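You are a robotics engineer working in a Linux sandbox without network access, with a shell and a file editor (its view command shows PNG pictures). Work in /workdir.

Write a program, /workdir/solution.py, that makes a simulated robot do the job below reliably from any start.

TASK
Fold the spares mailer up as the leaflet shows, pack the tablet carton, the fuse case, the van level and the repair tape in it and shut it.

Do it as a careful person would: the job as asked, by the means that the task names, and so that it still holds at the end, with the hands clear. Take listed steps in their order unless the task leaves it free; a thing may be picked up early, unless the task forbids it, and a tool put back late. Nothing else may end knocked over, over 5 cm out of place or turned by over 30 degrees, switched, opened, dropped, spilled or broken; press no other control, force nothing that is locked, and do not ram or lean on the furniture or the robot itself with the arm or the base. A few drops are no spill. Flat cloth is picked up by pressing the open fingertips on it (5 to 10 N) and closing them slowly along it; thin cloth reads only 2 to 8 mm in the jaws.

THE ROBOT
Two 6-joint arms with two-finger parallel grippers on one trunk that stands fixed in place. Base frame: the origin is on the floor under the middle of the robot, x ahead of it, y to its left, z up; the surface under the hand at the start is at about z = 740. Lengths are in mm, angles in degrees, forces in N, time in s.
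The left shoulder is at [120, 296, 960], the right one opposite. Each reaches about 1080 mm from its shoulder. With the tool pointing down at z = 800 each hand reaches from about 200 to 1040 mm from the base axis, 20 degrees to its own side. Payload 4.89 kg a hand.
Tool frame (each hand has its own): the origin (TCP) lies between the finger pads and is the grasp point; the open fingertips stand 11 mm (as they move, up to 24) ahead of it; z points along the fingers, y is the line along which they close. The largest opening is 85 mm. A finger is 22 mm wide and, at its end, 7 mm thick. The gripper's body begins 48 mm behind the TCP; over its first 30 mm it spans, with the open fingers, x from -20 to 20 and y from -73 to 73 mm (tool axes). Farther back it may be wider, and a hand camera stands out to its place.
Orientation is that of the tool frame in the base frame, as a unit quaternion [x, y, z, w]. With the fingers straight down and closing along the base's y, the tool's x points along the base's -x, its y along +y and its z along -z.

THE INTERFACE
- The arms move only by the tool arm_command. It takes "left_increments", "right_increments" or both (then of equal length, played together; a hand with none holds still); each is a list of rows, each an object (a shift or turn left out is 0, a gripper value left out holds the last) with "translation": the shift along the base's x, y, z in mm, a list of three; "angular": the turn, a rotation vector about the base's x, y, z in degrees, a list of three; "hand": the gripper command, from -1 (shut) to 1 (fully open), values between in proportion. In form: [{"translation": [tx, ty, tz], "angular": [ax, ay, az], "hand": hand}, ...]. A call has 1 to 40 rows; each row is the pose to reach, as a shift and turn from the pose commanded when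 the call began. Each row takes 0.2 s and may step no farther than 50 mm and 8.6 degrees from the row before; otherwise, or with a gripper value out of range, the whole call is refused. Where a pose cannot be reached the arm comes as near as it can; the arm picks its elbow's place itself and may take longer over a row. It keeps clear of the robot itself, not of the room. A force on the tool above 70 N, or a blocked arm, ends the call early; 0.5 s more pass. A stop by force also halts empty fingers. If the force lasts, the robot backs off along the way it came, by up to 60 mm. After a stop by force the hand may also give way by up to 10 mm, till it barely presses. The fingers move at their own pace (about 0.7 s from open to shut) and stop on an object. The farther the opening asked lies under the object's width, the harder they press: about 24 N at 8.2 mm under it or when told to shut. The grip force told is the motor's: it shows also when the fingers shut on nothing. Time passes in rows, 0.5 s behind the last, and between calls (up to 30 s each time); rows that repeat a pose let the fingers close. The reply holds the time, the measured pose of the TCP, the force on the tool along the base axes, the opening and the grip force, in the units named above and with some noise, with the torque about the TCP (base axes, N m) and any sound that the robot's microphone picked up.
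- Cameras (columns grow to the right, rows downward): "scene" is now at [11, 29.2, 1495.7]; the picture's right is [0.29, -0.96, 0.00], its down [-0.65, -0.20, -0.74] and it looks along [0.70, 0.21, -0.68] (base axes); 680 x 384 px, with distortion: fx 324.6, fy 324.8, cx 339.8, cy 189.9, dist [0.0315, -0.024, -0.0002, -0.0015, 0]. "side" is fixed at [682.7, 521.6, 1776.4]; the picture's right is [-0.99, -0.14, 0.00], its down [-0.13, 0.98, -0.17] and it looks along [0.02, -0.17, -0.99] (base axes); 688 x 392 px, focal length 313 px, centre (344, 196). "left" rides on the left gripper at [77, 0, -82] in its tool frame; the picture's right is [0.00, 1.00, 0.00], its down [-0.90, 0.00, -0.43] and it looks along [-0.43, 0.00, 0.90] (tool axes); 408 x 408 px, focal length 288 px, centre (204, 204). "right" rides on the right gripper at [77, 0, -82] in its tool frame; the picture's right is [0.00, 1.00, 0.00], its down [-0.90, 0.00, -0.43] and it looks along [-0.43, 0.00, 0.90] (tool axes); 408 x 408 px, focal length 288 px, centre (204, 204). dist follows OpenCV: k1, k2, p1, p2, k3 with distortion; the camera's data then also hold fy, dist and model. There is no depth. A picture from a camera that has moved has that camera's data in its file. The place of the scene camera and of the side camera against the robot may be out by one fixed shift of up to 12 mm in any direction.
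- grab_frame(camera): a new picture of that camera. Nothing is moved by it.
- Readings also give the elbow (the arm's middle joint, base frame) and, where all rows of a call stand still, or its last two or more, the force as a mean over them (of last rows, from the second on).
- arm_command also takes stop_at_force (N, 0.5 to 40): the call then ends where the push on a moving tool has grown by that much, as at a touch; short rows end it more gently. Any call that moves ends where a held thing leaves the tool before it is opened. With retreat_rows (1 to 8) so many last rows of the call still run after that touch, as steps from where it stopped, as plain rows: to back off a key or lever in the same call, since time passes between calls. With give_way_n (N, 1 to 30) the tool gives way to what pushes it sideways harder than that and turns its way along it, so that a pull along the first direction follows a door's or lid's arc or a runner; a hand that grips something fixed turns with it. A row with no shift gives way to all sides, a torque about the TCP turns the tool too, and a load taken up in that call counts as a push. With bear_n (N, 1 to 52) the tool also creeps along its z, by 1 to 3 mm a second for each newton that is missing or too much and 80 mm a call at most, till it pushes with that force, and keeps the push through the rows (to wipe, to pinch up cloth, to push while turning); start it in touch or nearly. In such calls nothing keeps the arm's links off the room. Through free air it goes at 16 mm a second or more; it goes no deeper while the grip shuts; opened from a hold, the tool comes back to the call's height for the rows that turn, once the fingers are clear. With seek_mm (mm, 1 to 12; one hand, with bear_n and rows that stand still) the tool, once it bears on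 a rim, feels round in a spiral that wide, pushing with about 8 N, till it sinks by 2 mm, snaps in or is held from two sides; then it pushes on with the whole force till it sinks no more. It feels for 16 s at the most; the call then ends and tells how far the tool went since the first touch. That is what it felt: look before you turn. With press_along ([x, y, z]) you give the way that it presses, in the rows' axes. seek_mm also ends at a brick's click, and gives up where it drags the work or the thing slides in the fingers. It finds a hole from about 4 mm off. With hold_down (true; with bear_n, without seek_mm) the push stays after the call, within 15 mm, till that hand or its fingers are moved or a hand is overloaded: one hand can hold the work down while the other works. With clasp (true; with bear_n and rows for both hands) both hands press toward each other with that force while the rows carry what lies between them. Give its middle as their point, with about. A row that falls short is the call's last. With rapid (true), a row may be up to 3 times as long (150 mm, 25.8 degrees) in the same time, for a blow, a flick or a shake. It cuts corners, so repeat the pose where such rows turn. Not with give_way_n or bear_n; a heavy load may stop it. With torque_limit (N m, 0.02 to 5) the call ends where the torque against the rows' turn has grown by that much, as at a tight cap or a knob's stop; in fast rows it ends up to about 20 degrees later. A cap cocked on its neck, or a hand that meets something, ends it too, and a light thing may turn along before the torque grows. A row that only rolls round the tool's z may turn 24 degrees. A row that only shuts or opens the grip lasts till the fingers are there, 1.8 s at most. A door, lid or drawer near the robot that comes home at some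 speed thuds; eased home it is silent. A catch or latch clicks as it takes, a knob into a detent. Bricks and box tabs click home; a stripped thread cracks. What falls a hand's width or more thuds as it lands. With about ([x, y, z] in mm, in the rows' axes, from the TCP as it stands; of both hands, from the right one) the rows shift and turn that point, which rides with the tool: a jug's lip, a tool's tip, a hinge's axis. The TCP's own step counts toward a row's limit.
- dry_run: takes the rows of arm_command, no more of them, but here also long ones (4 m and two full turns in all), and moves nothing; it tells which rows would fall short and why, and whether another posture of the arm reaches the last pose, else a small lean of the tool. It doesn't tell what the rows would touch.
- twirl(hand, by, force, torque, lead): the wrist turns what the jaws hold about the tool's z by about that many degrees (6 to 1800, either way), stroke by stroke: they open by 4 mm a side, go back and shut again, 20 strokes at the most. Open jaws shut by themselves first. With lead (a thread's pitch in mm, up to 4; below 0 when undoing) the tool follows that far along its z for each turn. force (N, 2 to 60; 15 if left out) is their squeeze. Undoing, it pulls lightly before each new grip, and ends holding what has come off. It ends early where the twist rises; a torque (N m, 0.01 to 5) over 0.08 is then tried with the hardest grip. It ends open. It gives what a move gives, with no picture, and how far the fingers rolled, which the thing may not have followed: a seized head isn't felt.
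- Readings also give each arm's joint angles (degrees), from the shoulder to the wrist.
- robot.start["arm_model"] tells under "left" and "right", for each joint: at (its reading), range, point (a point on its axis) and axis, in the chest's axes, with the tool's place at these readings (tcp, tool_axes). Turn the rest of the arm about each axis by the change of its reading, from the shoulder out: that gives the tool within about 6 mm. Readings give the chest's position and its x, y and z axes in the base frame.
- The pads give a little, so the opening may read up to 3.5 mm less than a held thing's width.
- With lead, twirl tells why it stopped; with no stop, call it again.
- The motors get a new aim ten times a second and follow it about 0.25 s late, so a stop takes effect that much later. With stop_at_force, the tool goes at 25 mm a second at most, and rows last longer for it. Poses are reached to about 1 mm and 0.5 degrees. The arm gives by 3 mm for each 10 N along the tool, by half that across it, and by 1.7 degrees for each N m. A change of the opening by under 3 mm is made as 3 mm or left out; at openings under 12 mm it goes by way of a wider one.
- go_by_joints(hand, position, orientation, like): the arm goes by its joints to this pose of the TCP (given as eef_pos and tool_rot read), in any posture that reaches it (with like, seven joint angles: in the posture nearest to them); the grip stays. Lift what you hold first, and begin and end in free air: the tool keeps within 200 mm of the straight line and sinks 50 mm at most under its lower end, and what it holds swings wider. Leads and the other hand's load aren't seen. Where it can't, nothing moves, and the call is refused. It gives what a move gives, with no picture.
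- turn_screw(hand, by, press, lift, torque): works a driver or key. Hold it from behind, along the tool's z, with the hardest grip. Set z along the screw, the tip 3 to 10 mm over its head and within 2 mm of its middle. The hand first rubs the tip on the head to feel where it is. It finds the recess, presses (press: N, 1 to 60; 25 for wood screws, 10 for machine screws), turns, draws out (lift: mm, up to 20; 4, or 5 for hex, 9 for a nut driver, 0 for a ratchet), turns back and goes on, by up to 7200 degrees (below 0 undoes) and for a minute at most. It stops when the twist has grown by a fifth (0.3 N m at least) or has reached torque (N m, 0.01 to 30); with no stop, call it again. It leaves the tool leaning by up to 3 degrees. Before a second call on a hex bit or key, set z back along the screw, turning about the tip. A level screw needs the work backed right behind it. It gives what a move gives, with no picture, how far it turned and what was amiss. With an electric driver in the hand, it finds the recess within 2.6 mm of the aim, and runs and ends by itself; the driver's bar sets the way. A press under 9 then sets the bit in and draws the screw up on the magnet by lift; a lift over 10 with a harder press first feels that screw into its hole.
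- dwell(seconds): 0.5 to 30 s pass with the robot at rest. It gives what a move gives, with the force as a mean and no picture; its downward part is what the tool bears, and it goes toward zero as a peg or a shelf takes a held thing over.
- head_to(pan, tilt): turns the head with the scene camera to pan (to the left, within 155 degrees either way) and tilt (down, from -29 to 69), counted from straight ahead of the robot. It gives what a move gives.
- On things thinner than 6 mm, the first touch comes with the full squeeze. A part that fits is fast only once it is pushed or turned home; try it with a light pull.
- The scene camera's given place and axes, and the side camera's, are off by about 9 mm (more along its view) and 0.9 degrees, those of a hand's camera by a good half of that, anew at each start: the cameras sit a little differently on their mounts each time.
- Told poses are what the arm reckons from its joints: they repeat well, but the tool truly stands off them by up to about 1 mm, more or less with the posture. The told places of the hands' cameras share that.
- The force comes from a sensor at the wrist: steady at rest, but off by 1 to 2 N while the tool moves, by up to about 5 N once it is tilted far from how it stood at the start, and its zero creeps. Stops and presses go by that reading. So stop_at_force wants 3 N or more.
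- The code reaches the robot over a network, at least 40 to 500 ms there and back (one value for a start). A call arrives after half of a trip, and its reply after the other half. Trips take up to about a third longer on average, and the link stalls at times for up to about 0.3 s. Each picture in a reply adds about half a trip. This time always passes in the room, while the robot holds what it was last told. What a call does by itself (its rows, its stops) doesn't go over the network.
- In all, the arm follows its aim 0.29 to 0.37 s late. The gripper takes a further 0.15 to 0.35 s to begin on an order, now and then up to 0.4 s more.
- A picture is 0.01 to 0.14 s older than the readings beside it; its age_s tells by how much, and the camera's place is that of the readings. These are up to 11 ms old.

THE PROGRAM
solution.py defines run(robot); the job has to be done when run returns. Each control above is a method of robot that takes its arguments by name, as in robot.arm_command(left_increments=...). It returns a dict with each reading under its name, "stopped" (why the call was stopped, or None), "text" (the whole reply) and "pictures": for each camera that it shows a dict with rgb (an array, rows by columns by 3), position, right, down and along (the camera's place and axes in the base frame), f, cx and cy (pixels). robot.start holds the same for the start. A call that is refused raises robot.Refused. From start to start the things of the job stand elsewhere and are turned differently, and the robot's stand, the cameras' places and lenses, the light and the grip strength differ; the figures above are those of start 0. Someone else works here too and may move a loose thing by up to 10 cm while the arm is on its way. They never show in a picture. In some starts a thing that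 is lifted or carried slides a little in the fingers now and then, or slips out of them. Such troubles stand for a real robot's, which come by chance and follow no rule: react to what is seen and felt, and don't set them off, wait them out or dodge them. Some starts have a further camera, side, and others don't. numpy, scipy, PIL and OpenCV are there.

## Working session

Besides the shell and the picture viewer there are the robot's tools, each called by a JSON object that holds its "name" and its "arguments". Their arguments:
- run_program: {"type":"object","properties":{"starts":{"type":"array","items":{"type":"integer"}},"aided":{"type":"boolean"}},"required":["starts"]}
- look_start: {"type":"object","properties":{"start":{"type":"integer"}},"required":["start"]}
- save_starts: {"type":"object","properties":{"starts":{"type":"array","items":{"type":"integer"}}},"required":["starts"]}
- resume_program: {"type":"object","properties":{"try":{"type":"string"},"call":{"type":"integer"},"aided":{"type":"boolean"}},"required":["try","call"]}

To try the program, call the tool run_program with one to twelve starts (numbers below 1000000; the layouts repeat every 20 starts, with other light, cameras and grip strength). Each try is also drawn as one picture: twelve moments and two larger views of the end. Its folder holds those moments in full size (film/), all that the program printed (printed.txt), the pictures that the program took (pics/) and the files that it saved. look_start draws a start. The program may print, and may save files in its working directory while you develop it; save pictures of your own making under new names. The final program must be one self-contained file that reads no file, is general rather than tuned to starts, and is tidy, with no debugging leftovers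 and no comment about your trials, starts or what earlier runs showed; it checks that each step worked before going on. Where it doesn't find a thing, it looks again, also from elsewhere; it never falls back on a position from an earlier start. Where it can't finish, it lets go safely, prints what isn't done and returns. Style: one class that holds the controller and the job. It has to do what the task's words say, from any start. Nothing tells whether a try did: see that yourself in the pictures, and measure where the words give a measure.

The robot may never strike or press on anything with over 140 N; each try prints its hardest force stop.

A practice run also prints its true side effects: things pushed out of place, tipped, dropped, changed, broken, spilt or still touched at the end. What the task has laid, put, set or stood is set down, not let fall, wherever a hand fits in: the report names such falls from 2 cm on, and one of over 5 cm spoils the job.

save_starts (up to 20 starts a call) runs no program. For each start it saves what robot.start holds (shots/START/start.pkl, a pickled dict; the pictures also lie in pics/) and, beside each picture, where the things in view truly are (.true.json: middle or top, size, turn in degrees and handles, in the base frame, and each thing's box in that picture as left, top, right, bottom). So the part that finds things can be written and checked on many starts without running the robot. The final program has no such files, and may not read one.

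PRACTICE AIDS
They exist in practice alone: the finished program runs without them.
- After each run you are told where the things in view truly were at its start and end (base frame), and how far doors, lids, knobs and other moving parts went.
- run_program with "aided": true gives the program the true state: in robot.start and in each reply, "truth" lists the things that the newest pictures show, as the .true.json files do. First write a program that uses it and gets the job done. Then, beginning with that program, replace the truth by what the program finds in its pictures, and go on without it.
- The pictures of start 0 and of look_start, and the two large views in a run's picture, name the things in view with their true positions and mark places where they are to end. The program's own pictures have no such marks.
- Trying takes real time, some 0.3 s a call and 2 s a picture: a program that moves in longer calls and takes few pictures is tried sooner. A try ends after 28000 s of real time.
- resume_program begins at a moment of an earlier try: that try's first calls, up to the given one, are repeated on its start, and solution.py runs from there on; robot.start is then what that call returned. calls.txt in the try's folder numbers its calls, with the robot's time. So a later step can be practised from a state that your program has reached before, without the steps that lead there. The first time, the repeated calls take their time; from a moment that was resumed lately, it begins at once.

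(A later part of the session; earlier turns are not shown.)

```bash
cd /workdir; ls; ls src dev; wc -l src/*; cat src/a_head.py
```

```text
dev
pics
runs
shots
solution.py
src
start0
sum.py
dev:
aid.py
base.py
common.py
crop.py
data.py
e1.py
e2.py
e3.py
e4.py
e5.py
fold.py
g1.py
g2.py
g3.py
geo.py
head.py
helpers.py
init.py
k1.py
k2.py
k3.py
k4.py
lay.py
mall.sh
mk.sh
mkres.py
mock.py
mock2.py
mont.py
motion.py
ortho.py
ov.py
pack.py
r1.py
r2.py
r3.py
r4.py
r_survey.py
see0.py
see1.py
see2.py
shut.py
t1.py
tables.pkl
top.py
v1.py
v2.py
v3.py
v4.py
v5.py
v6.py

src:
a_head.py
b_motion.py
c_see.py
d_items.py
dev.py
e_fold.py
f_shut.py
mk.sh
  341 src/a_head.py
  142 src/b_motion.py
  332 src/c_see.py
  240 src/d_items.py
   85 src/dev.py
  279 src/e_fold.py
  148 src/f_shut.py
    3 src/mk.sh
 1570 total
"""Folds a card mailer, packs four spares in it and shuts it, with two arms.

Lengths are in mm and angles in degrees.  The mailer's own frame lies on the table under the
middle of its base: x to the right, y toward the lid, z up.  `side` is +1 for its right and -1
for its left; at the place of work each hand serves its own side.

Every step checks itself and raises RuntimeError after a mishap; it is then begun anew.
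"""
import re
from collections import namedtuple
from contextlib import suppress
from itertools import combinations, product

import cv2
import numpy as np
from scipy import ndimage, optimize
from scipy.spatial import cKDTree
from scipy.spatial.transform import Rotation

TABLE = 740.0
CARD = 3.0
UP = np.array([0.0, 0.0, 1.0])
HAND = {1: "right", -1: "left"}
SIDE = {"right": 1, "left": -1}
ARM_AXIS = {"left": np.array([60.0, 420.0]), "right": np.array([60.0, -420.0])}
SHOULDER, ARM_LINK, ARM_RADIUS = 960.0, 408.5, 45.0
# The x and z of the upper front edge of the beam that carries both arms.
BEAM_EDGE = np.array([170.0, 800.0])
PARKING = {"left": np.array([430.0, 620.0, 1030.0]), "right": np.array([420.0, -330.0, 1060.0])}
CAMERA = np.array([77.0, 0.0, -82.0])
OPEN, SHUT = 85.0, 0.0
FAST, BRISK, SLOW = 46.0, 24.0, 10.0

# In the mailer's frame: where its front wall is taken, and the plane of its upright lid.
FRONT_GRIP = np.array([-35.0, -56.5, 2.5])
LID_PLANE = 57.5
# How steeply the hand comes in to take the flat front wall where it stands out over the table's edge.
FRONT_PITCH = 36.0
# The mailer's heading at the place of work: its front wall faces the robot.
WORK_YAW = -90.0

# Things to pack: length, width and height.
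ITEMS = {
    "tablet carton": (78.0, 46.0, 19.0),
    "fuse case": (62.0, 44.0, 18.0),
    "van level": (56.0, 44.0, 16.0),
    "repair tape": (54.0, 54.0, 19.0),
}

# Where each is set down in the mailer: two layers of two, clear of the lid's flaps.
STOWAGE = {
    "tablet carton": (-32.0, 6.0, CARD),
    "fuse case": (32.0, 7.0, CARD),
    "van level": (-32.0, 7.0, CARD + 19),
    "repair tape": (32.0, 7.0, CARD + 18),
}

# A pose of the TCP, with the opening of the jaws and the length of a row on the way there.
Pose = namedtuple("Pose", "p R gap pace", defaults=(None, FAST))
# A way to take a thing: how awkward it is, the hand's pose and the width between the pads.
Grasp = namedtuple("Grasp", "cost pose span")


def vec(*values):
    return np.array(values, float)


def unit(v):
    return np.asarray(v, float) / np.linalg.norm(v)


def sind(angle):
    return np.sin(np.radians(angle))


def cosd(angle):
    return np.cos(np.radians(angle))


def wrap(angle, period=360.0):
    return (angle + period / 2) % period - period / 2


def bearing(v):
    return np.degrees(np.arctan2(v[1], v[0]))


def heading(angle):
    return vec(cosd(angle), sind(angle), 0)


def turn(axis, angle):
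    return Rotation.from_rotvec(unit(axis) * np.radians(angle)).as_matrix()


def axes(z, x):
    """The tool orientation with this z axis and an x axis as near as can be to `x`."""
    z = unit(z)
    x = unit(np.asarray(x, float) - z * np.dot(x, z))
    return np.column_stack([x, np.cross(z, x), z])


def finger_length(gap):
    """How far the fingertips stand ahead of the TCP at this opening."""
    return 24.3 - 13.3 * (gap / OPEN) ** 2.1


def shifted(pose, by, **changes):
    return pose._replace(p=pose.p + by, **changes)


def drawn_back(pose, by, **changes):
    return shifted(pose, -pose.R[:, 2] * by, **changes)


def swung(pose, pivot, axis, angle, **changes):
    rotation = turn(axis, angle)
    return pose._replace(p=pivot + rotation @ (pose.p - pivot), R=rotation @ pose.R, **changes)


def homeward(hand, point):
    """The direction from a point to the axis that this arm turns about."""
    return bearing(ARM_AXIS[hand] - point[:2])


def wrist_joints(hand, pose):
    """Where the three joints of the wrist are from the shoulder, the hand's own first."""
    wrist = pose.p - 242 * pose.R[:, 2] - vec(*ARM_AXIS[hand], SHOULDER)
    offset = np.degrees(np.arcsin(min(1, 127 / np.hypot(*wrist[:2]))))
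    out = heading(bearing(wrist) - SIDE[hand] * offset)
    middle = wrist - 100 * unit(np.cross(pose.R[:, 2], np.cross(UP, out)))
    return wrist, middle, out * (middle @ out) + UP * middle[2]


def spare_reach(hand, pose):
    """How far the arm is from being stretched straight, folded right up or on the robot's own beam in this pose."""
    joint = wrist_joints(hand, pose)[2]
    stretch = np.linalg.norm(joint)
    over_beam = np.linalg.norm(np.maximum(0, vec(ARM_AXIS[hand][0], SHOULDER) + joint[::2] - BEAM_EDGE))
    return min(2 * ARM_LINK - stretch, stretch - 160, over_beam - 63)


def skeleton(hand, pose):
    """Points along the hand, its camera, the wrist and the forearm."""
    *joints, last = wrist_joints(hand, pose)
    elbow = last / 2 + axes(last, UP)[:, 0] * np.sqrt(max(0, ARM_LINK ** 2 - last @ last / 4))
    chain = [pose.p + pose.R @ point for point in ((0, 0, -40), (55, 0, -90), (0, 0, -120))]
    chain += [vec(*ARM_AXIS[hand], SHOULDER) + joint for joint in (*joints, last, elbow)]
    return np.vstack([np.linspace(a, b, 8) for a, b in zip(chain, chain[1:])])


def overlook(point, height, azimuth):
    """A pose with the tool straight down and the hand's camera, from this direction, on a point of the table."""
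    out = heading(azimuth)
    return Pose(point + UP * height + out * (0.477 * (height + 82) - 77), axes(-UP, out), OPEN)


def fingertip_on(hand, point, lean):
    """A pose with the shut fingertips on a point, and the hand leaning back toward its arm."""
    home = heading(homeward(hand, point))
    rotation = axes(-home * sind(lean) - UP * cosd(lean), home)
    return Pose(point - rotation @ (11, 0, finger_length(SHUT)), rotation, SHUT)


def die_cut():
    """The blank's panels: parent, a point on the hinge, the outward direction and the outline."""
    def both(half):
        return half + [(-x, y) for x, y in reversed(half)]

    panels = {
        "base": (None, (0, 0), (0, 0), both([(98.2, -56.5), (98.2, 56.5)])),
        "front": ("base", (0, -56.5), (0, -1), both([(95, -56.5), (95, -114.5)])),
        "back": ("base", (0, 56.5), (0, 1), both([(95, 56.5), (95, 114.8)])),
        "lid": ("back", (0, 114.8), (0, 1), both([(87, 114.8), (87, 224.2)])),
        "tuck": ("lid", (0, 224.2), (0, 1), both([(84, 224.2), (84, 255), (78, 270), (64, 276)])),
    }
    ear = [(95, 59.5), (145, 59.5), (145, 100), (122, 113), (95, 113)]
    wing = [(87, 118), (103, 123), (118, 138), (135, 166), (135, 206), (87, 218)]
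    for side, hand in HAND.items():
        for name, parent, outline in (
            ("front ear", "front", [(x, -y) for x, y in ear]),
            ("back ear", "back", ear),
            ("outer wall", "base", [(98.2, -58), (156.3, -58), (156.3, 58), (98.2, 58)]),
            ("wall top", hand + " outer wall", [(156.3, -55), (163.1, -55), (163.1, 55), (156.3, 55)]),
            ("inner wall", hand + " wall top", [(163.1, -54), (220, -52), (220, 52), (163.1, 54)]),
            ("wing", "lid", wing),
        ):
            panels[f"{hand} {name}"] = (parent, (side * outline[0][0], 0), (side, 0),
                                        [(side * x, y) for x, y in outline])
    return panels


PANELS = die_cut()


def folded(angles):
    """Where each panel is when the creases stand at these angles: a rotation and a shift."""
    frames = {"base": (np.eye(3), np.zeros(3))}
    for name, (parent, hinge, out, _) in list(PANELS.items())[1:]:
        bend, pivot = turn(np.cross((*out, 0), UP), angles[name]), vec(*hinge, CARD / 2)
        rotation, shift = frames[parent]
        frames[name] = (rotation @ bend, rotation @ (pivot - bend @ pivot) + shift)
    return frames


def edge_points(name):
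    """Points along a panel's edges on both faces, with their directions.  The base has four slots, too."""
    corners = np.array(PANELS[name][3], float)
    lines = [(a, b, z, 7) for a, b in zip(corners, np.roll(corners, -1, 0)) for z in (0, CARD)]
    if name == "base":
        lines += [(vec(sx * x, sy * 19), vec(sx * x, sy * 41), CARD, 2) for sx, sy, x in product(HAND, HAND, (90, 94))]
    samples = [((*(a + (b - a) * t), z), (*unit(b - a), 0)) for a, b, z, step in lines
               for count in [max(1, round(np.linalg.norm(b - a) / step))] for t in (np.arange(count) + 0.5) / count]
    return np.array(samples).transpose(1, 0, 2)


EDGES = {name: edge_points(name) for name in PANELS}
BLANK = np.vstack([points[points[:, 2] == 0][::3] for points, _ in EDGES.values()])


def swept(places):
    """Points on the flat blank's edges at each of these places and headings."""
    return np.vstack([origin + BLANK @ turn(UP, yaw).T for origin, yaw in places])


def visible_edges(angles, eye):
    """The card's edges that can be seen from `eye`: points, directions and panels, in the mailer's frame."""
    frames = folded(angles)
    points = np.vstack([EDGES[name][0] @ R.T + p for name, (R, p) in frames.items()])
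    directions = np.vstack([EDGES[name][1] @ R.T for name, (R, _) in frames.items()])
    owners = np.concatenate([[name] * len(EDGES[name][0]) for name in frames])
    shown = np.ones(len(points), bool)
    for name, (R, p) in frames.items():
        start, end = (points - p) @ R - UP * CARD / 2, (eye - p) @ R - UP * CARD / 2
        crossing = start + (end - start) * (start[:, 2] / (start[:, 2] - end[2] + 1e-9))[:, None]
        corners = np.array(PANELS[name][3])
        sides = np.roll(corners, -1, 0) - corners
        offsets = crossing[:, None, :2] - corners
        turns = sides[:, 0] * offsets[..., 1] - sides[:, 1] * offsets[..., 0]
        shown &= ~((start[:, 2] * end[2] < 0) & ((turns > 0).all(1) | (turns < 0).all(1)))
    return points[shown], directions[shown], owners[shown]


def project(shot, points):
    """Where points show in a picture: columns, rows and whether they lie inside it."""
    view = (points - shot["position"]) @ np.array([shot["right"], shot["down"], shot["along"]]).T
    x, y = (np.clip(view[..., i] / np.maximum(view[..., 2], 1), -1.5, 1.5) for i in (0, 1))
    k1, k2, p1, p2, k3 = shot.get("dist", (0,) * 5)
    r2 = x * x + y * y
    gain = 1 + r2 * (k1 + r2 * (k2 + r2 * k3))
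    x, y = x * gain + 2 * p1 * x * y + p2 * (r2 + 2 * x * x), y * gain + p1 * (r2 + 2 * y * y) + 2 * p2 * x * y
    u, v = shot["f"] * x + shot["cx"] - 0.5, shot.get("fy", shot["f"]) * y + shot["cy"] - 0.5
    rows, columns = shot["rgb"].shape[:2]
    return u.astype("f4"), v.astype("f4"), (u > 1) & (v > 1) & (u < columns - 2) & (v < rows - 2) & (r2 < 2)


def table_points(shot, pixels):
    """The points of the table top that show at these pixels of a hand's camera."""
    slopes = (pixels + 0.5 - (shot["cx"], shot["cy"])) / shot["f"]
    rays = slopes @ np.array([shot["right"], shot["down"]]) + shot["along"]
    return shot["position"] + rays * ((TABLE - shot["position"][2]) / rays[:, 2:])


def plan_view(shot, centre, radius, cell, height=0.0):
    """A picture laid out on a level grid: its points, their colours and which are in view."""
    steps = np.arange(-radius, radius, cell)
    x, y = np.meshgrid(centre[0] + steps, centre[1] + steps, indexing="ij")
    points = np.dstack([x, y, np.full(x.shape, TABLE + height)])
    u, v, seen = project(shot, points)
    return points, cv2.remap(shot["rgb"], u, v, cv2.INTER_LINEAR).astype("f4"), seen


def remounted(shot, error):
    """A picture's data, put right for a shift and a turn of the camera on its mount."""
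    frame = np.column_stack([shot["right"], shot["down"], shot["along"]])
    right, down, along = (frame @ Rotation.from_rotvec(error[3:], degrees=True).as_matrix()).T
    return {**shot, "position": shot["position"] + frame @ error[:3], "right": right, "down": down, "along": along}


def brownish(colours, seen):
    """Which pixels in view show wood or card, thin dark lines included."""
    if not seen.any():
        return seen
    soft = cv2.GaussianBlur(colours, (0, 0), 1) + 8
    warmth = np.log(soft[..., 0] / soft[..., 2])
    return seen & ~ndimage.binary_opening(warmth < 0.4 * np.percentile(warmth[seen], 75), iterations=3)


def edge_field(colours, seen):
    """For each pixel the strength and the doubled direction of the edge through it, on wood and card only."""
    logs = np.log(cv2.GaussianBlur(colours, (0, 0), 0.7) + 12)
    tint = cv2.GaussianBlur(logs[..., 1] - logs[..., 2], (0, 0), 1)
    field = sum((cv2.Sobel(layer, -1, 1, 0) + 1j * cv2.Sobel(layer, -1, 0, 1)) ** 2
                for layer in (logs.mean(2), 1.5 * tint))
    usable = ndimage.binary_erosion(brownish(colours, seen), iterations=3)
    field = usable * field / (abs(field) + (4 * np.median(abs(field[usable])) if usable.any() else 0) + 1e-9)
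    field = np.dstack([field.real, field.imag]).astype("f4")
    return (field - cv2.GaussianBlur(field, (0, 0), 12)) * usable[..., None]


def edge_match(shot, field, edges, origin, yaw):
    """How well each edge point agrees with the picture, with the mailer at this place."""
    u, v, _ = project(shot, origin + np.array([edges[0], edges[0] + edges[1]]) @ turn(UP, yaw).T)
    run = u[1] - u[0] + 1j * (v[1] - v[0])
    found = cv2.remap(field, u[:1], v[:1], cv2.INTER_LINEAR)[0]
    return -((found[:, 0] + 1j * found[:, 1]) * np.conj(run / (abs(run) + 1e-9)) ** 2).real


def item_colours(name, colours, seen):
    """Which pixels may belong to a thing, and which have its telling colour, judged against the wood."""
    wood = brownish(colours, seen)
    if not wood.any():
        return wood, wood
    logs = np.log(cv2.GaussianBlur(colours, (0, 0), 0.8) + 8)
    logs -= np.median(logs[wood], axis=0)
    red, yellow, light = logs[..., 0] - logs[..., 1], logs[..., 1] - logs[..., 2], logs[..., 1]
    white = (np.hypot(red, yellow) > 0.2) & (red < 0) & (abs(yellow + 0.2) < 0.22) & (light > -0.6)
    body, key = {
        "tablet carton": (white, red < -0.38),
        "fuse case": (yellow < -0.42, yellow < -0.55),
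        "van level": (yellow > 0.3, yellow > 0.5),
        "repair tape": (red > 0.25, red > 0.45),
    }[name]
    return body & seen, body & key & seen


class MailerJob:
    def __init__(self, robot):
        self.robot = robot
        self.readings = robot.start
        self.aim = {hand: Pose(*self.measured(hand), min(OPEN, self.opening(hand))) for hand in SIDE}
        self.mount_errors = {hand: np.zeros(6) for hand in SIDE}
        self.clicks = 0
        # The table: its near corner, the ways along and in from its front edge, its depth and what stands on it.
        self.corner = self.edge = self.inward = self.depth = self.fixtures = self.workplace = None
        # The mailer: its place, its creases and the last picture it was found in.
        self.origin = self.yaw = self.view = None
        self.angles = dict.fromkeys(PANELS, 0.0)
        # The place and heading of each thing that is still to be packed.
        self.items = {}
```

```bash
cd /workdir; cat src/b_motion.py src/e_fold.py
```

```text
    # ------------------------------------------------------------------ moving the arms

    def measured(self, hand):
        return (np.array(self.readings[hand + "_eef_pos"], float),
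                Rotation.from_quat(self.readings[hand + "_tool_rot"]).as_matrix())

    def opening(self, hand):
        return self.readings[hand + "_grip_width"]

    def take_readings(self, reply):
        self.readings = reply
        self.clicks += "".join(re.findall(r"heard:.*", reply["text"])).count("click")

    def wait(self, seconds):
        self.take_readings(self.robot.dwell(seconds=seconds))

    def rows(self, hand, path):
        """Cuts a path into rows that the arm accepts."""
        last, rows = self.aim[hand], []
        for pose in path:
            spin = Rotation.from_matrix(pose.R @ last.R.T).as_rotvec(degrees=True)
            count = max(np.linalg.norm(pose.p - last.p) / pose.pace, np.linalg.norm(spin) / min(8.3, pose.pace / 2.5))
            count = max(1, int(np.ceil(count - 1e-6)))
            gap = last.gap if pose.gap is None else pose.gap
            rows += [Pose(last.p + (pose.p - last.p) * t, Rotation.from_rotvec(spin * t, degrees=True).as_matrix() @ last.R, gap)
                     for t in np.arange(1, count + 1) / count]
            last = rows[-1]
        return rows

    def increments(self, hand, rows):
        start = self.aim[hand]
        return [{"translation": (row.p - start.p).round(3).tolist(),
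                 "angular": Rotation.from_matrix(row.R @ start.R.T).as_rotvec(degrees=True).round(4).tolist(),
                 "hand": float(np.clip(2 * row.gap / OPEN - 1, -1, 1))} for row in rows]

    def move(self, paths, **options):
        """Plays one path for each hand named, together.  Tells whether a touch that was asked for ended it."""
        todo = {hand: self.rows(hand, path) for hand, path in paths.items()}
        while any(todo.values()):
            count = min(40, max(map(len, todo.values())))
            batch = {hand: (rows + rows[-1:] * 40)[:count] for hand, rows in todo.items() if rows}
            self.take_readings(self.robot.arm_command(
                **{hand + "_increments": self.increments(hand, rows) for hand, rows in batch.items()}, **options))
            stop = self.readings["stopped"] or ""
            row = re.search(r"row (\d+)", stop)
            done = int(np.clip(int(row.group(1)), 1, count)) if row else count
            for hand, rows in batch.items():
                short = f"{hand} hand out of reach" in self.readings["text"]
                self.aim[hand] = rows[done - 1]
                if stop or short or "bear_n" in options:
                    self.aim[hand] = Pose(*self.measured(hand), rows[done - 1].gap)
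                todo[hand] = self.rows(hand, rows[done - 1:] * bool(stop) + todo[hand][count:])
            if stop and "left the tool" not in stop:
                if "as much as was asked" in stop:
                    return True
                raise RuntimeError(stop)
            for hand, rows in batch.items():
                if not stop and np.linalg.norm(self.aim[hand].p - rows[-1].p) > 25:
                    raise RuntimeError(f"the {hand} hand fell short of its aim")
        return False

    def go(self, hand, *path, **options):
        return self.move({hand: path}, **options)

    def jaws(self, hand, gap):
        self.go(hand, self.aim[hand]._replace(gap=gap))

    def pinches(self, hand):
        """Whether the shut jaws have card between them."""
        return self.aim[hand].gap == SHUT and 1.5 < self.opening(hand) < 11

    def check_pinch(self, hand, what):
        if not self.pinches(hand):
            raise RuntimeError(f"the {hand} hand has no hold on the {what}")

    def pinch(self, hand, what):
        self.jaws(hand, SHUT)
        self.check_pinch(hand, what)

    def travel(self, hand, goal):
        """Goes up, across and down to a pose, high enough to pass over the mailer as it stands."""
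        height = TABLE + (265 if self.angles["back"] else 150)
        way = []
        if np.linalg.norm((goal.p - self.aim[hand].p)[:2]) > 40:
            for pose in (self.aim[hand], goal):
                pose = shifted(pose, UP * max(0.0, height - pose.p[2]), pace=FAST)
                while spare_reach(hand, pose) < 10 and np.linalg.norm(ARM_AXIS[hand] - pose.p[:2]) > 600:
                    pose = shifted(pose, 10 * heading(homeward(hand, pose.p)))
                way += [pose, pose]
        self.go(hand, *way, goal)

    def park(self, hand):
        """Takes a hand out of the other one's way and out of the head's view."""
        if np.linalg.norm(self.aim[hand].p - PARKING[hand]) > 10:
            self.travel(hand, Pose(PARKING[hand], axes(-UP, (-1, 0, 0))))

    def back_off(self, hand):
        """Opens a hand, draws it back along its fingers and then forward, away from an upright lid."""
        if self.aim[hand].p[2] < TABLE + 200:
            self.jaws(hand, min(OPEN, self.opening(hand) + 28))
            steep = self.aim[hand].R[2, 2] < -0.85
            path = [drawn_back(self.aim[hand], 55 if steep else 90, pace=BRISK)]
            if self.angles["back"] and abs(self.local(path[0].p)[1]) < 120:
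                path.append(shifted(path[0], self.along(0, -60, 60), pace=FAST))
            self.go(hand, *path)

    # ------------------------------------------------------------------ poses on the mailer

    def along(self, *direction):
        return turn(UP, self.yaw) @ vec(*direction)

    def world(self, *point):
        return self.origin + self.along(*point)

    def local(self, points):
        return (points - self.origin) @ turn(UP, self.yaw)

    def tip(self, point, z, x, gap=SHUT, pace=FAST):
        """The pose that has the fingertips, once shut, at a point of the mailer's frame."""
        rotation = turn(UP, self.yaw) @ axes(z, x)
        return Pose(self.world(*point) - rotation[:, 2] * finger_length(SHUT), rotation, gap, pace)

    def open_tips(self, point, z, x, gap, pace=FAST):
        """The pose that has this point midway between the fingertips, as they stand at this opening."""
        return drawn_back(self.tip(point, z, x, gap, pace), finger_length(gap) - finger_length(SHUT))

    def leaning(self, side, point, lean, gap=SHUT, pace=FAST, x=(0, -1, 0)):
        """As `tip`, with the hand leaning out toward its own side."""
        return self.tip(point, (-side * sind(lean), 0, -cosd(lean)), x, gap, pace)

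    def lookout(self, side):
        """Where a hand waits, clear of the mailer and with its camera on it."""
        return self.leaning(side, (side * 110, -60, 195), 20, OPEN)

    def top_view(self, side):
        """Where a hand's camera looks down into the mailer and on the lid's flaps."""
        return self.leaning(side, (side * 85, 10, 280), 8, OPEN)

    def let_go(self, side):
        self.back_off(HAND[side])
        self.go(HAND[side], self.lookout(side))

    # ------------------------------------------------------------------ bringing the blank into reach

    def rub(self, hand, touch, stroke, force):
        """Presses the fingertips on something and moves them; `stroke` gives their last pose from their first."""
        self.travel(hand, shifted(touch, UP * 60))
        self.go(hand, shifted(touch, UP * 25), shifted(touch, UP * 6, pace=SLOW))
        if not self.go(hand, shifted(touch, -UP * 8, pace=3.0), stop_at_force=4):
            raise RuntimeError("the fingertips met nothing")
        start = self.aim[hand]
        self.go(hand, *[start] * 3, *[stroke(start)] * 2, bear_n=force, press_along=[0, 0, -1])
        self.go(hand, shifted(self.aim[hand], UP * 20, pace=SLOW))

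    def twist(self, angle):
        """Turns the blank on the table, with a fingertip on each end of a back ear's crease."""
        options = []
        for side in HAND:
            pivot = self.world(side * 95, 86, CARD)
            home = homeward("left", pivot)
            azimuth = home + wrap(self.yaw + angle / 2 - home, 180) - angle / 2
            touch = Pose(pivot + UP * finger_length(52), axes(-UP, heading(azimuth)), 52.0)
            way = [(pivot + turn(UP, part) @ (self.origin - pivot), self.yaw + part) for part in np.linspace(0, angle, 6)[1:]]
            merit = (min(30, self.clearance(swept(way))) + 3 * min(0, self.inside_table([way[-1][0], pivot]).min() - 60)
                     + 10 * min(0, spare_reach("left", touch) - 10) - 0.02 * np.linalg.norm(way[-1][0] - self.workplace))
            options.append((merit, touch, way))
        _, touch, way = max(options, key=lambda option: option[0])
        if not self.clear_way(way):
            self.rub("left", touch, lambda pose: swung(pose, pose.p, UP, angle / 0.9, pace=8.0), 24)
            self.origin, self.yaw = way[-1]

    def slide(self, distance):
        """Slides the blank toward the table's edge.  It follows about half of a fingertip's stroke."""
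        way = [(self.origin - self.inward * part, self.yaw) for part in np.linspace(0, distance, 6)[1:]]
        if not self.clear_way(way):
            touch = fingertip_on("left", self.world(*FRONT_GRIP[:2], CARD) + self.inward * (100 if distance > 0 else 50), 30)
            self.rub("left", touch, lambda pose: shifted(pose, -self.inward * distance / 0.54, pace=6.0), 6)
            self.origin, self.yaw = way[-1]

    def line_up(self):
        """Turns and slides the blank until its front wall stands out over the table's edge and its way is clear."""
        square = bearing(self.edge) - 180
        least, most = np.clip(-175 - square, -27, 10), np.clip(-100 - square, 20, 40)
        for _ in range(14):
            skew = wrap(self.yaw - square)
            overhang = (self.corner - self.world(*FRONT_GRIP)) @ self.inward
            at_edge = [shifted(self.front_pose(FRONT_PITCH, back=back), self.inward * min(0, overhang - 12)) for back in (0, 45)]
            if not least <= skew <= most:
                self.twist(np.clip(np.clip(skew, least + 10, most - 15) - skew, -45, 45))
            elif skew > least + 18 and min(spare_reach("left", pose) for pose in at_edge) < 10:
                self.twist(-15)
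            elif not 0 < overhang < 30:
                self.slide(np.clip(12 - overhang, -40, 80))
            elif not self.clear_way(self.route()):
                return
            self.find_blank()
        raise RuntimeError("the blank would not come to the table's edge")

    def front_pose(self, angle, gap=SHUT, back=0.0, pace=FAST):
        """The pose of the left hand on the front wall, which it takes from its free edge."""
        radial = vec(0, -cosd(angle), sind(angle))
        return self.tip(FRONT_GRIP + radial * (24 + back), -radial, (1, 0, 0), gap, pace)

    def turn_front_wall(self, first, last, step):
        angles = np.linspace(first, last, int(np.ceil(abs(last - first) / step)) + 1)
        self.go("left", self.front_pose(first, pace=SLOW), *map(self.front_pose, angles[1:]))
        self.angles["front"] = last
        self.check_pinch("left", "front wall")

    def route(self):
        """Places for the blank, held by its front wall, on the clearest of a few ways to the place of work."""
        start, end = self.world(*FRONT_GRIP), self.workplace + turn(UP, WORK_YAW) @ FRONT_GRIP
        swing, t = wrap(WORK_YAW - self.yaw), np.linspace(0, 1, 13)[1:]
        ways = [[(start + (end - start) * a - self.inward * bow * np.sin(np.pi * a) - turn(UP, angle) @ FRONT_GRIP, angle)
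                 for a, angle in zip(t ** (1 / lag), self.yaw + swing * t ** lag)]
                for bow in (0, 25) for lag in (1, 1.4, 0.7, 2, 0.5)]
        return max(ways, key=lambda way: min(40, self.clearance(swept(way))))

    def fetch_blank(self):
        """The left hand folds the front wall up, draws the blank by it to the place of work and creases it."""
        self.find_blank()
        if self.angles["front"]:
            self.angles["front"] = self.crease_angle("front", 0, 100)
        if self.angles["front"] < 34:
            self.line_up()
            angle, gap, dip = FRONT_PITCH, OPEN, 8
        else:
            angle, gap, dip = max(60.0, self.angles["front"]), 40.0, 0
        grip = self.front_pose(angle, gap, pace=15.0)
        clear = drawn_back(shifted(grip, -UP * dip), 45)
        self.travel("left", clear._replace(pace=FAST))
        self.go("left", clear, shifted(grip, -UP * dip), grip)
        self.pinch("left", "front wall")
        self.turn_front_wall(angle, 90.0, 4)
        path = [shifted(self.aim["left"], UP * 12, pace=SLOW)]
        for self.origin, self.yaw in self.route():
            path.append(shifted(self.front_pose(90, pace=35.0), UP * 12))
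        self.go("left", *path, path[-1])
        self.check_pinch("left", "front wall")
        # Held far past square for a while, the wall will stay standing.
        self.turn_front_wall(90.0, 141.0, 6)
        self.wait(16)
        self.turn_front_wall(141.0, 90.0, 3)

    # ------------------------------------------------------------------ folding the tray

    def fold_ear(self, side, end):
        """Sweeps a front (`end` -1) or back (+1) ear well past square, so that it stays in."""
        def at(angle):
            reach = np.interp(angle, (40, 100, 150), (35, 31, 35))
            x = 95 + reach * cosd(angle) + 6.5 * sind(angle)
            y = 56.5 - reach * sind(angle) + 12.5 * cosd(angle)
            skew = np.interp(angle, (50, 140), (0, 32)) * (end > 0)
            return self.tip((side * x, end * y, 15), (-side * cosd(skew), sind(skew), -1), (0, -1, 0), pace=BRISK)

        hand, ear = HAND[side], f"{HAND[side]} {'back' if end > 0 else 'front'} ear"
        self.locate(side)
        for _ in range(3):
            if self.angles[ear]:
                self.angles[ear] = max(1.0, self.crease_angle(ear, 0, 110))
                if self.angles[ear] > 60:
                    return
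            start = self.leaning(side, (side * 130, end * 84, 15), 45, pace=BRISK)
            sweep = [at(angle) for angle in np.linspace(0, 162, 19)]
            self.go(hand, self.leaning(side, (side * 175, 0, 110), 40), self.leaning(side, (side * 170, end * 50, 60), 45),
                    shifted(start, self.along(side * 38, 0, 14), pace=FAST), start, *sweep)
            self.wait(4)
            self.go(hand, *sweep[-3:6:-2], self.leaning(side, (side * 165, end * 20, 60), 45), self.lookout(side)._replace(gap=SHUT))
            self.angles[ear] = 84.0
            self.locate(side)
        raise RuntimeError(f"the {ear} will not stay in")

    def pinch_front_wall(self, side, gap, lean, height):
        if not self.pinches(HAND[side]):
            self.locate(side)
            grip = self.leaning(side, (side * 20, -57.5, height), lean, gap, SLOW, x=(side, 0, 0))
            self.go(HAND[side], *[drawn_back(grip, back, pace=FAST) for back in (110, 55, 55)], grip)
            self.pinch(HAND[side], "front wall")
            self.angles["front"] = 90.0

    def back_pose(self, angle, gap=SHUT, back=0.0, pace=BRISK):
        """The pose of the left hand on the end of the back wall, which it takes across the ear."""
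        radial = vec(0, cosd(angle), sind(angle))
        z = vec(sind(70), 0, 0) - radial * cosd(70)
        return self.tip(vec(-76, 56.5, 1.5) + 26 * radial - z * back, z, radial, gap, pace)

    def tipped(self, pose, side, angle, foot=220.0):
        """Where a pose gets to when the mailer is tipped so that this side rises."""
        return swung(pose, self.world(-side * foot, 0, 0), self.along(0, -side, 0), angle)

    def raise_back_wall(self):
        """The right hand tips the blank by its front wall; the left takes the back wall up and keeps hold of it."""
        def lifted(pose, tip, sag):
            return self.tipped(swung(pose, self.world(0, -56.5, 1.5), self.along(-1, 0, 0), sag), -1, tip)

        if not self.pinches("right"):
            self.pinch_front_wall(1, 56.0, 25, 22)
            self.locate(-1)
        level = self.aim["right"]._replace(pace=SLOW)
        beside = lifted(self.back_pose(0, 44.0, back=95, pace=FAST), 15, 4)
        try:
            self.move({"right": [self.tipped(level, -1, 15)],
                       "left": [self.leaning(-1, (-200, 20, 200), 45, x=(0, 1, 1)), shifted(beside, UP * 40), beside]})
            self.check_pinch("right", "front wall")
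            self.go("left", lifted(self.back_pose(0, 44.0), 15, 4))
            self.pinch("left", "back wall")
        except RuntimeError:
            self.back_off("left")
            self.go("right", level)
            raise
        self.angles["back"] = 90.0
        self.go("left", *[lifted(self.back_pose(angle), 15, 4 - angle / 22.5) for angle in np.linspace(4, 90, 22)])
        tips = np.linspace(13.5, 0, 10)
        self.move({"right": [self.tipped(level._replace(pace=FAST), -1, tip) for tip in tips],
                   "left": [lifted(self.back_pose(90), tip, 0) for tip in tips]})
        self.check_pinch("left", "back wall")
        self.let_go(1)
        self.angles["front"] = 86.0

    def retake_back_wall(self):
        """The left hand takes hold again of a back wall that has sprung part of the way down."""
        self.angles["back"] = 56.0
        self.locate(-1)
        angle = self.crease_angle("back", 40, 96)
        beside = self.back_pose(angle, 60.0, back=95, pace=FAST)
        self.go("left", self.leaning(-1, (-230, 0, 160), 45, x=(0, 0, 1)), beside, beside, self.back_pose(angle, 60.0))
        self.pinch("left", "back wall")
        self.go("left", *map(self.back_pose, np.linspace(angle, 90, 10)))
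        self.angles["back"] = 90.0

    def side_wall_path(self, side):
        """Raises a side flap from below and rolls its inner wall over, between the fingers."""
        path = []
        for angle in np.linspace(22, 90, 10):
            clear = np.interp(angle, (20, 45, 90), (21, 15, 9.5))
            x, z = vec(98.2, 1.5) + 102 * vec(cosd(angle), sind(angle)) + clear * vec(sind(angle), -cosd(angle))
            path.append(self.leaning(side, (side * x, 0, z), np.interp(angle, (50, 90), (45, 30)), pace=BRISK))
        for bend in np.linspace(12, 150, 13):
            lean = np.interp(bend, (0, 50, 110, 150), (30, 18, 13, 3))
            finger = (vec(97.2, 59.6) + 6.8 * vec(-sind(bend / 2), cosd(bend / 2))
                      + np.interp(bend, (110, 150), (37, 46)) * vec(-sind(bend), cosd(bend))
                      + np.interp(bend, (0, 40), (10, 4)) * vec(cosd(bend), sind(bend)))
            behind = np.interp(bend, (0, 30, 90, 130, 150), (100, 114, 112, 104, 102))
            gap = np.clip((behind - finger[0]) / cosd(lean) - 3, 0, OPEN)
            x, z = (finger + (gap / 2 + 3) * vec(cosd(lean), -sind(lean))
                    - (finger_length(SHUT) - finger_length(gap)) * vec(sind(lean), cosd(lean)))
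            path.append(self.leaning(side, (side * x, 0, z), lean, gap, SLOW))
        return path

    def wall_pose(self, side, gap, height):
        """The pose of a hand astride a side wall, its outer finger just outside."""
        return self.leaning(side, (side * (100.5 - max(gap, 10) / 2), 0, height), 0, gap, SLOW)

    def latch_side_wall(self, side):
        """Squeezes a side wall's layers together while lifting its tabs, and pushes these into their slots."""
        hand, self.clicks = HAND[side], 0
        for lift in (0, 1.5, 3):
            self.go(hand, *[self.wall_pose(side, gap, height + lift * (gap < 26))
                            for gap, height in ((26, 22), (19, 23.5), (13, 24.5), (SHUT, 25)) for _ in range(3)])
            if self.opening(hand) < 7.5:
                break
            if self.opening(hand) < 10.8:
                self.go(hand, *[self.wall_pose(side, SHUT, height) for height in (21, 17, 13, 10, 10, 10, 18, 18)])
            if self.clicks >= 2:
                self.angles.update({f"{hand} {part}": angle for part, angle in (
                    ("outer wall", 90.0), ("wall top", 81.0), ("inner wall", 99.0), ("front ear", 90.0), ("back ear", 90.0))})
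                return
        raise RuntimeError(f"the {hand} wall did not latch")

    def roll_side_wall(self, side):
        """The other hand, which grips a wall, tips the mailer so that this one gets under the flap."""
        hand, other = HAND[side], HAND[-side]
        self.check_pinch(other, "mailer")
        level = self.aim[other]._replace(pace=SLOW)
        tipped = self.tipped(level, side, 6.5) if side > 0 else self.tipped(level, side, 8.3, foot=99.0)
        beside = self.leaning(side, (side * 245, 0, 11), 45, pace=SLOW)
        try:
            self.move({other: [tipped], hand: [shifted(beside, UP * rise, pace=FAST) for rise in (110, 25)] + [beside] * 2})
            self.go(hand, *[self.leaning(side, (side * x, 0, z), 45, pace=SLOW) for x, z in ((205, 11), (202, 18))])
        finally:
            self.go(other, shifted(level, -UP * 1.5))
        self.go(hand, *self.side_wall_path(side))
        self.latch_side_wall(side)

    def fold_front(self):
        self.fetch_blank()
        self.fold_ear(1, -1)
        self.park("right")
        self.let_go(-1)
        self.angles["front"] = 86.0

    def fold_left_ear(self):
        self.pinch_front_wall(1, 56.0, 25, 22)
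        self.fold_ear(-1, -1)

    def fold_right_side(self):
        if self.angles["back"]:
            self.retake_back_wall()
        else:
            self.raise_back_wall()
        self.fold_ear(1, 1)
        self.roll_side_wall(1)
        self.let_go(-1)

    def fold_left_side(self):
        if not self.pinches("right"):
            self.locate(1)
            self.go("right", self.wall_pose(1, 30.0, 90)._replace(pace=FAST), self.wall_pose(1, 30.0, 20), self.wall_pose(1, SHUT, 20))
            self.pinch("right", "right wall")
        self.fold_ear(-1, 1)
        self.roll_side_wall(-1)
        self.let_go(1)
        self.let_go(-1)
        self.angles["front"] = 90.0

    def fold(self):
        self.insist(self.fold_front, tries=4)
        self.bring_nearer()
        for step in (self.fold_left_ear, self.fold_right_side, self.fold_left_side):
            self.insist(step)
```

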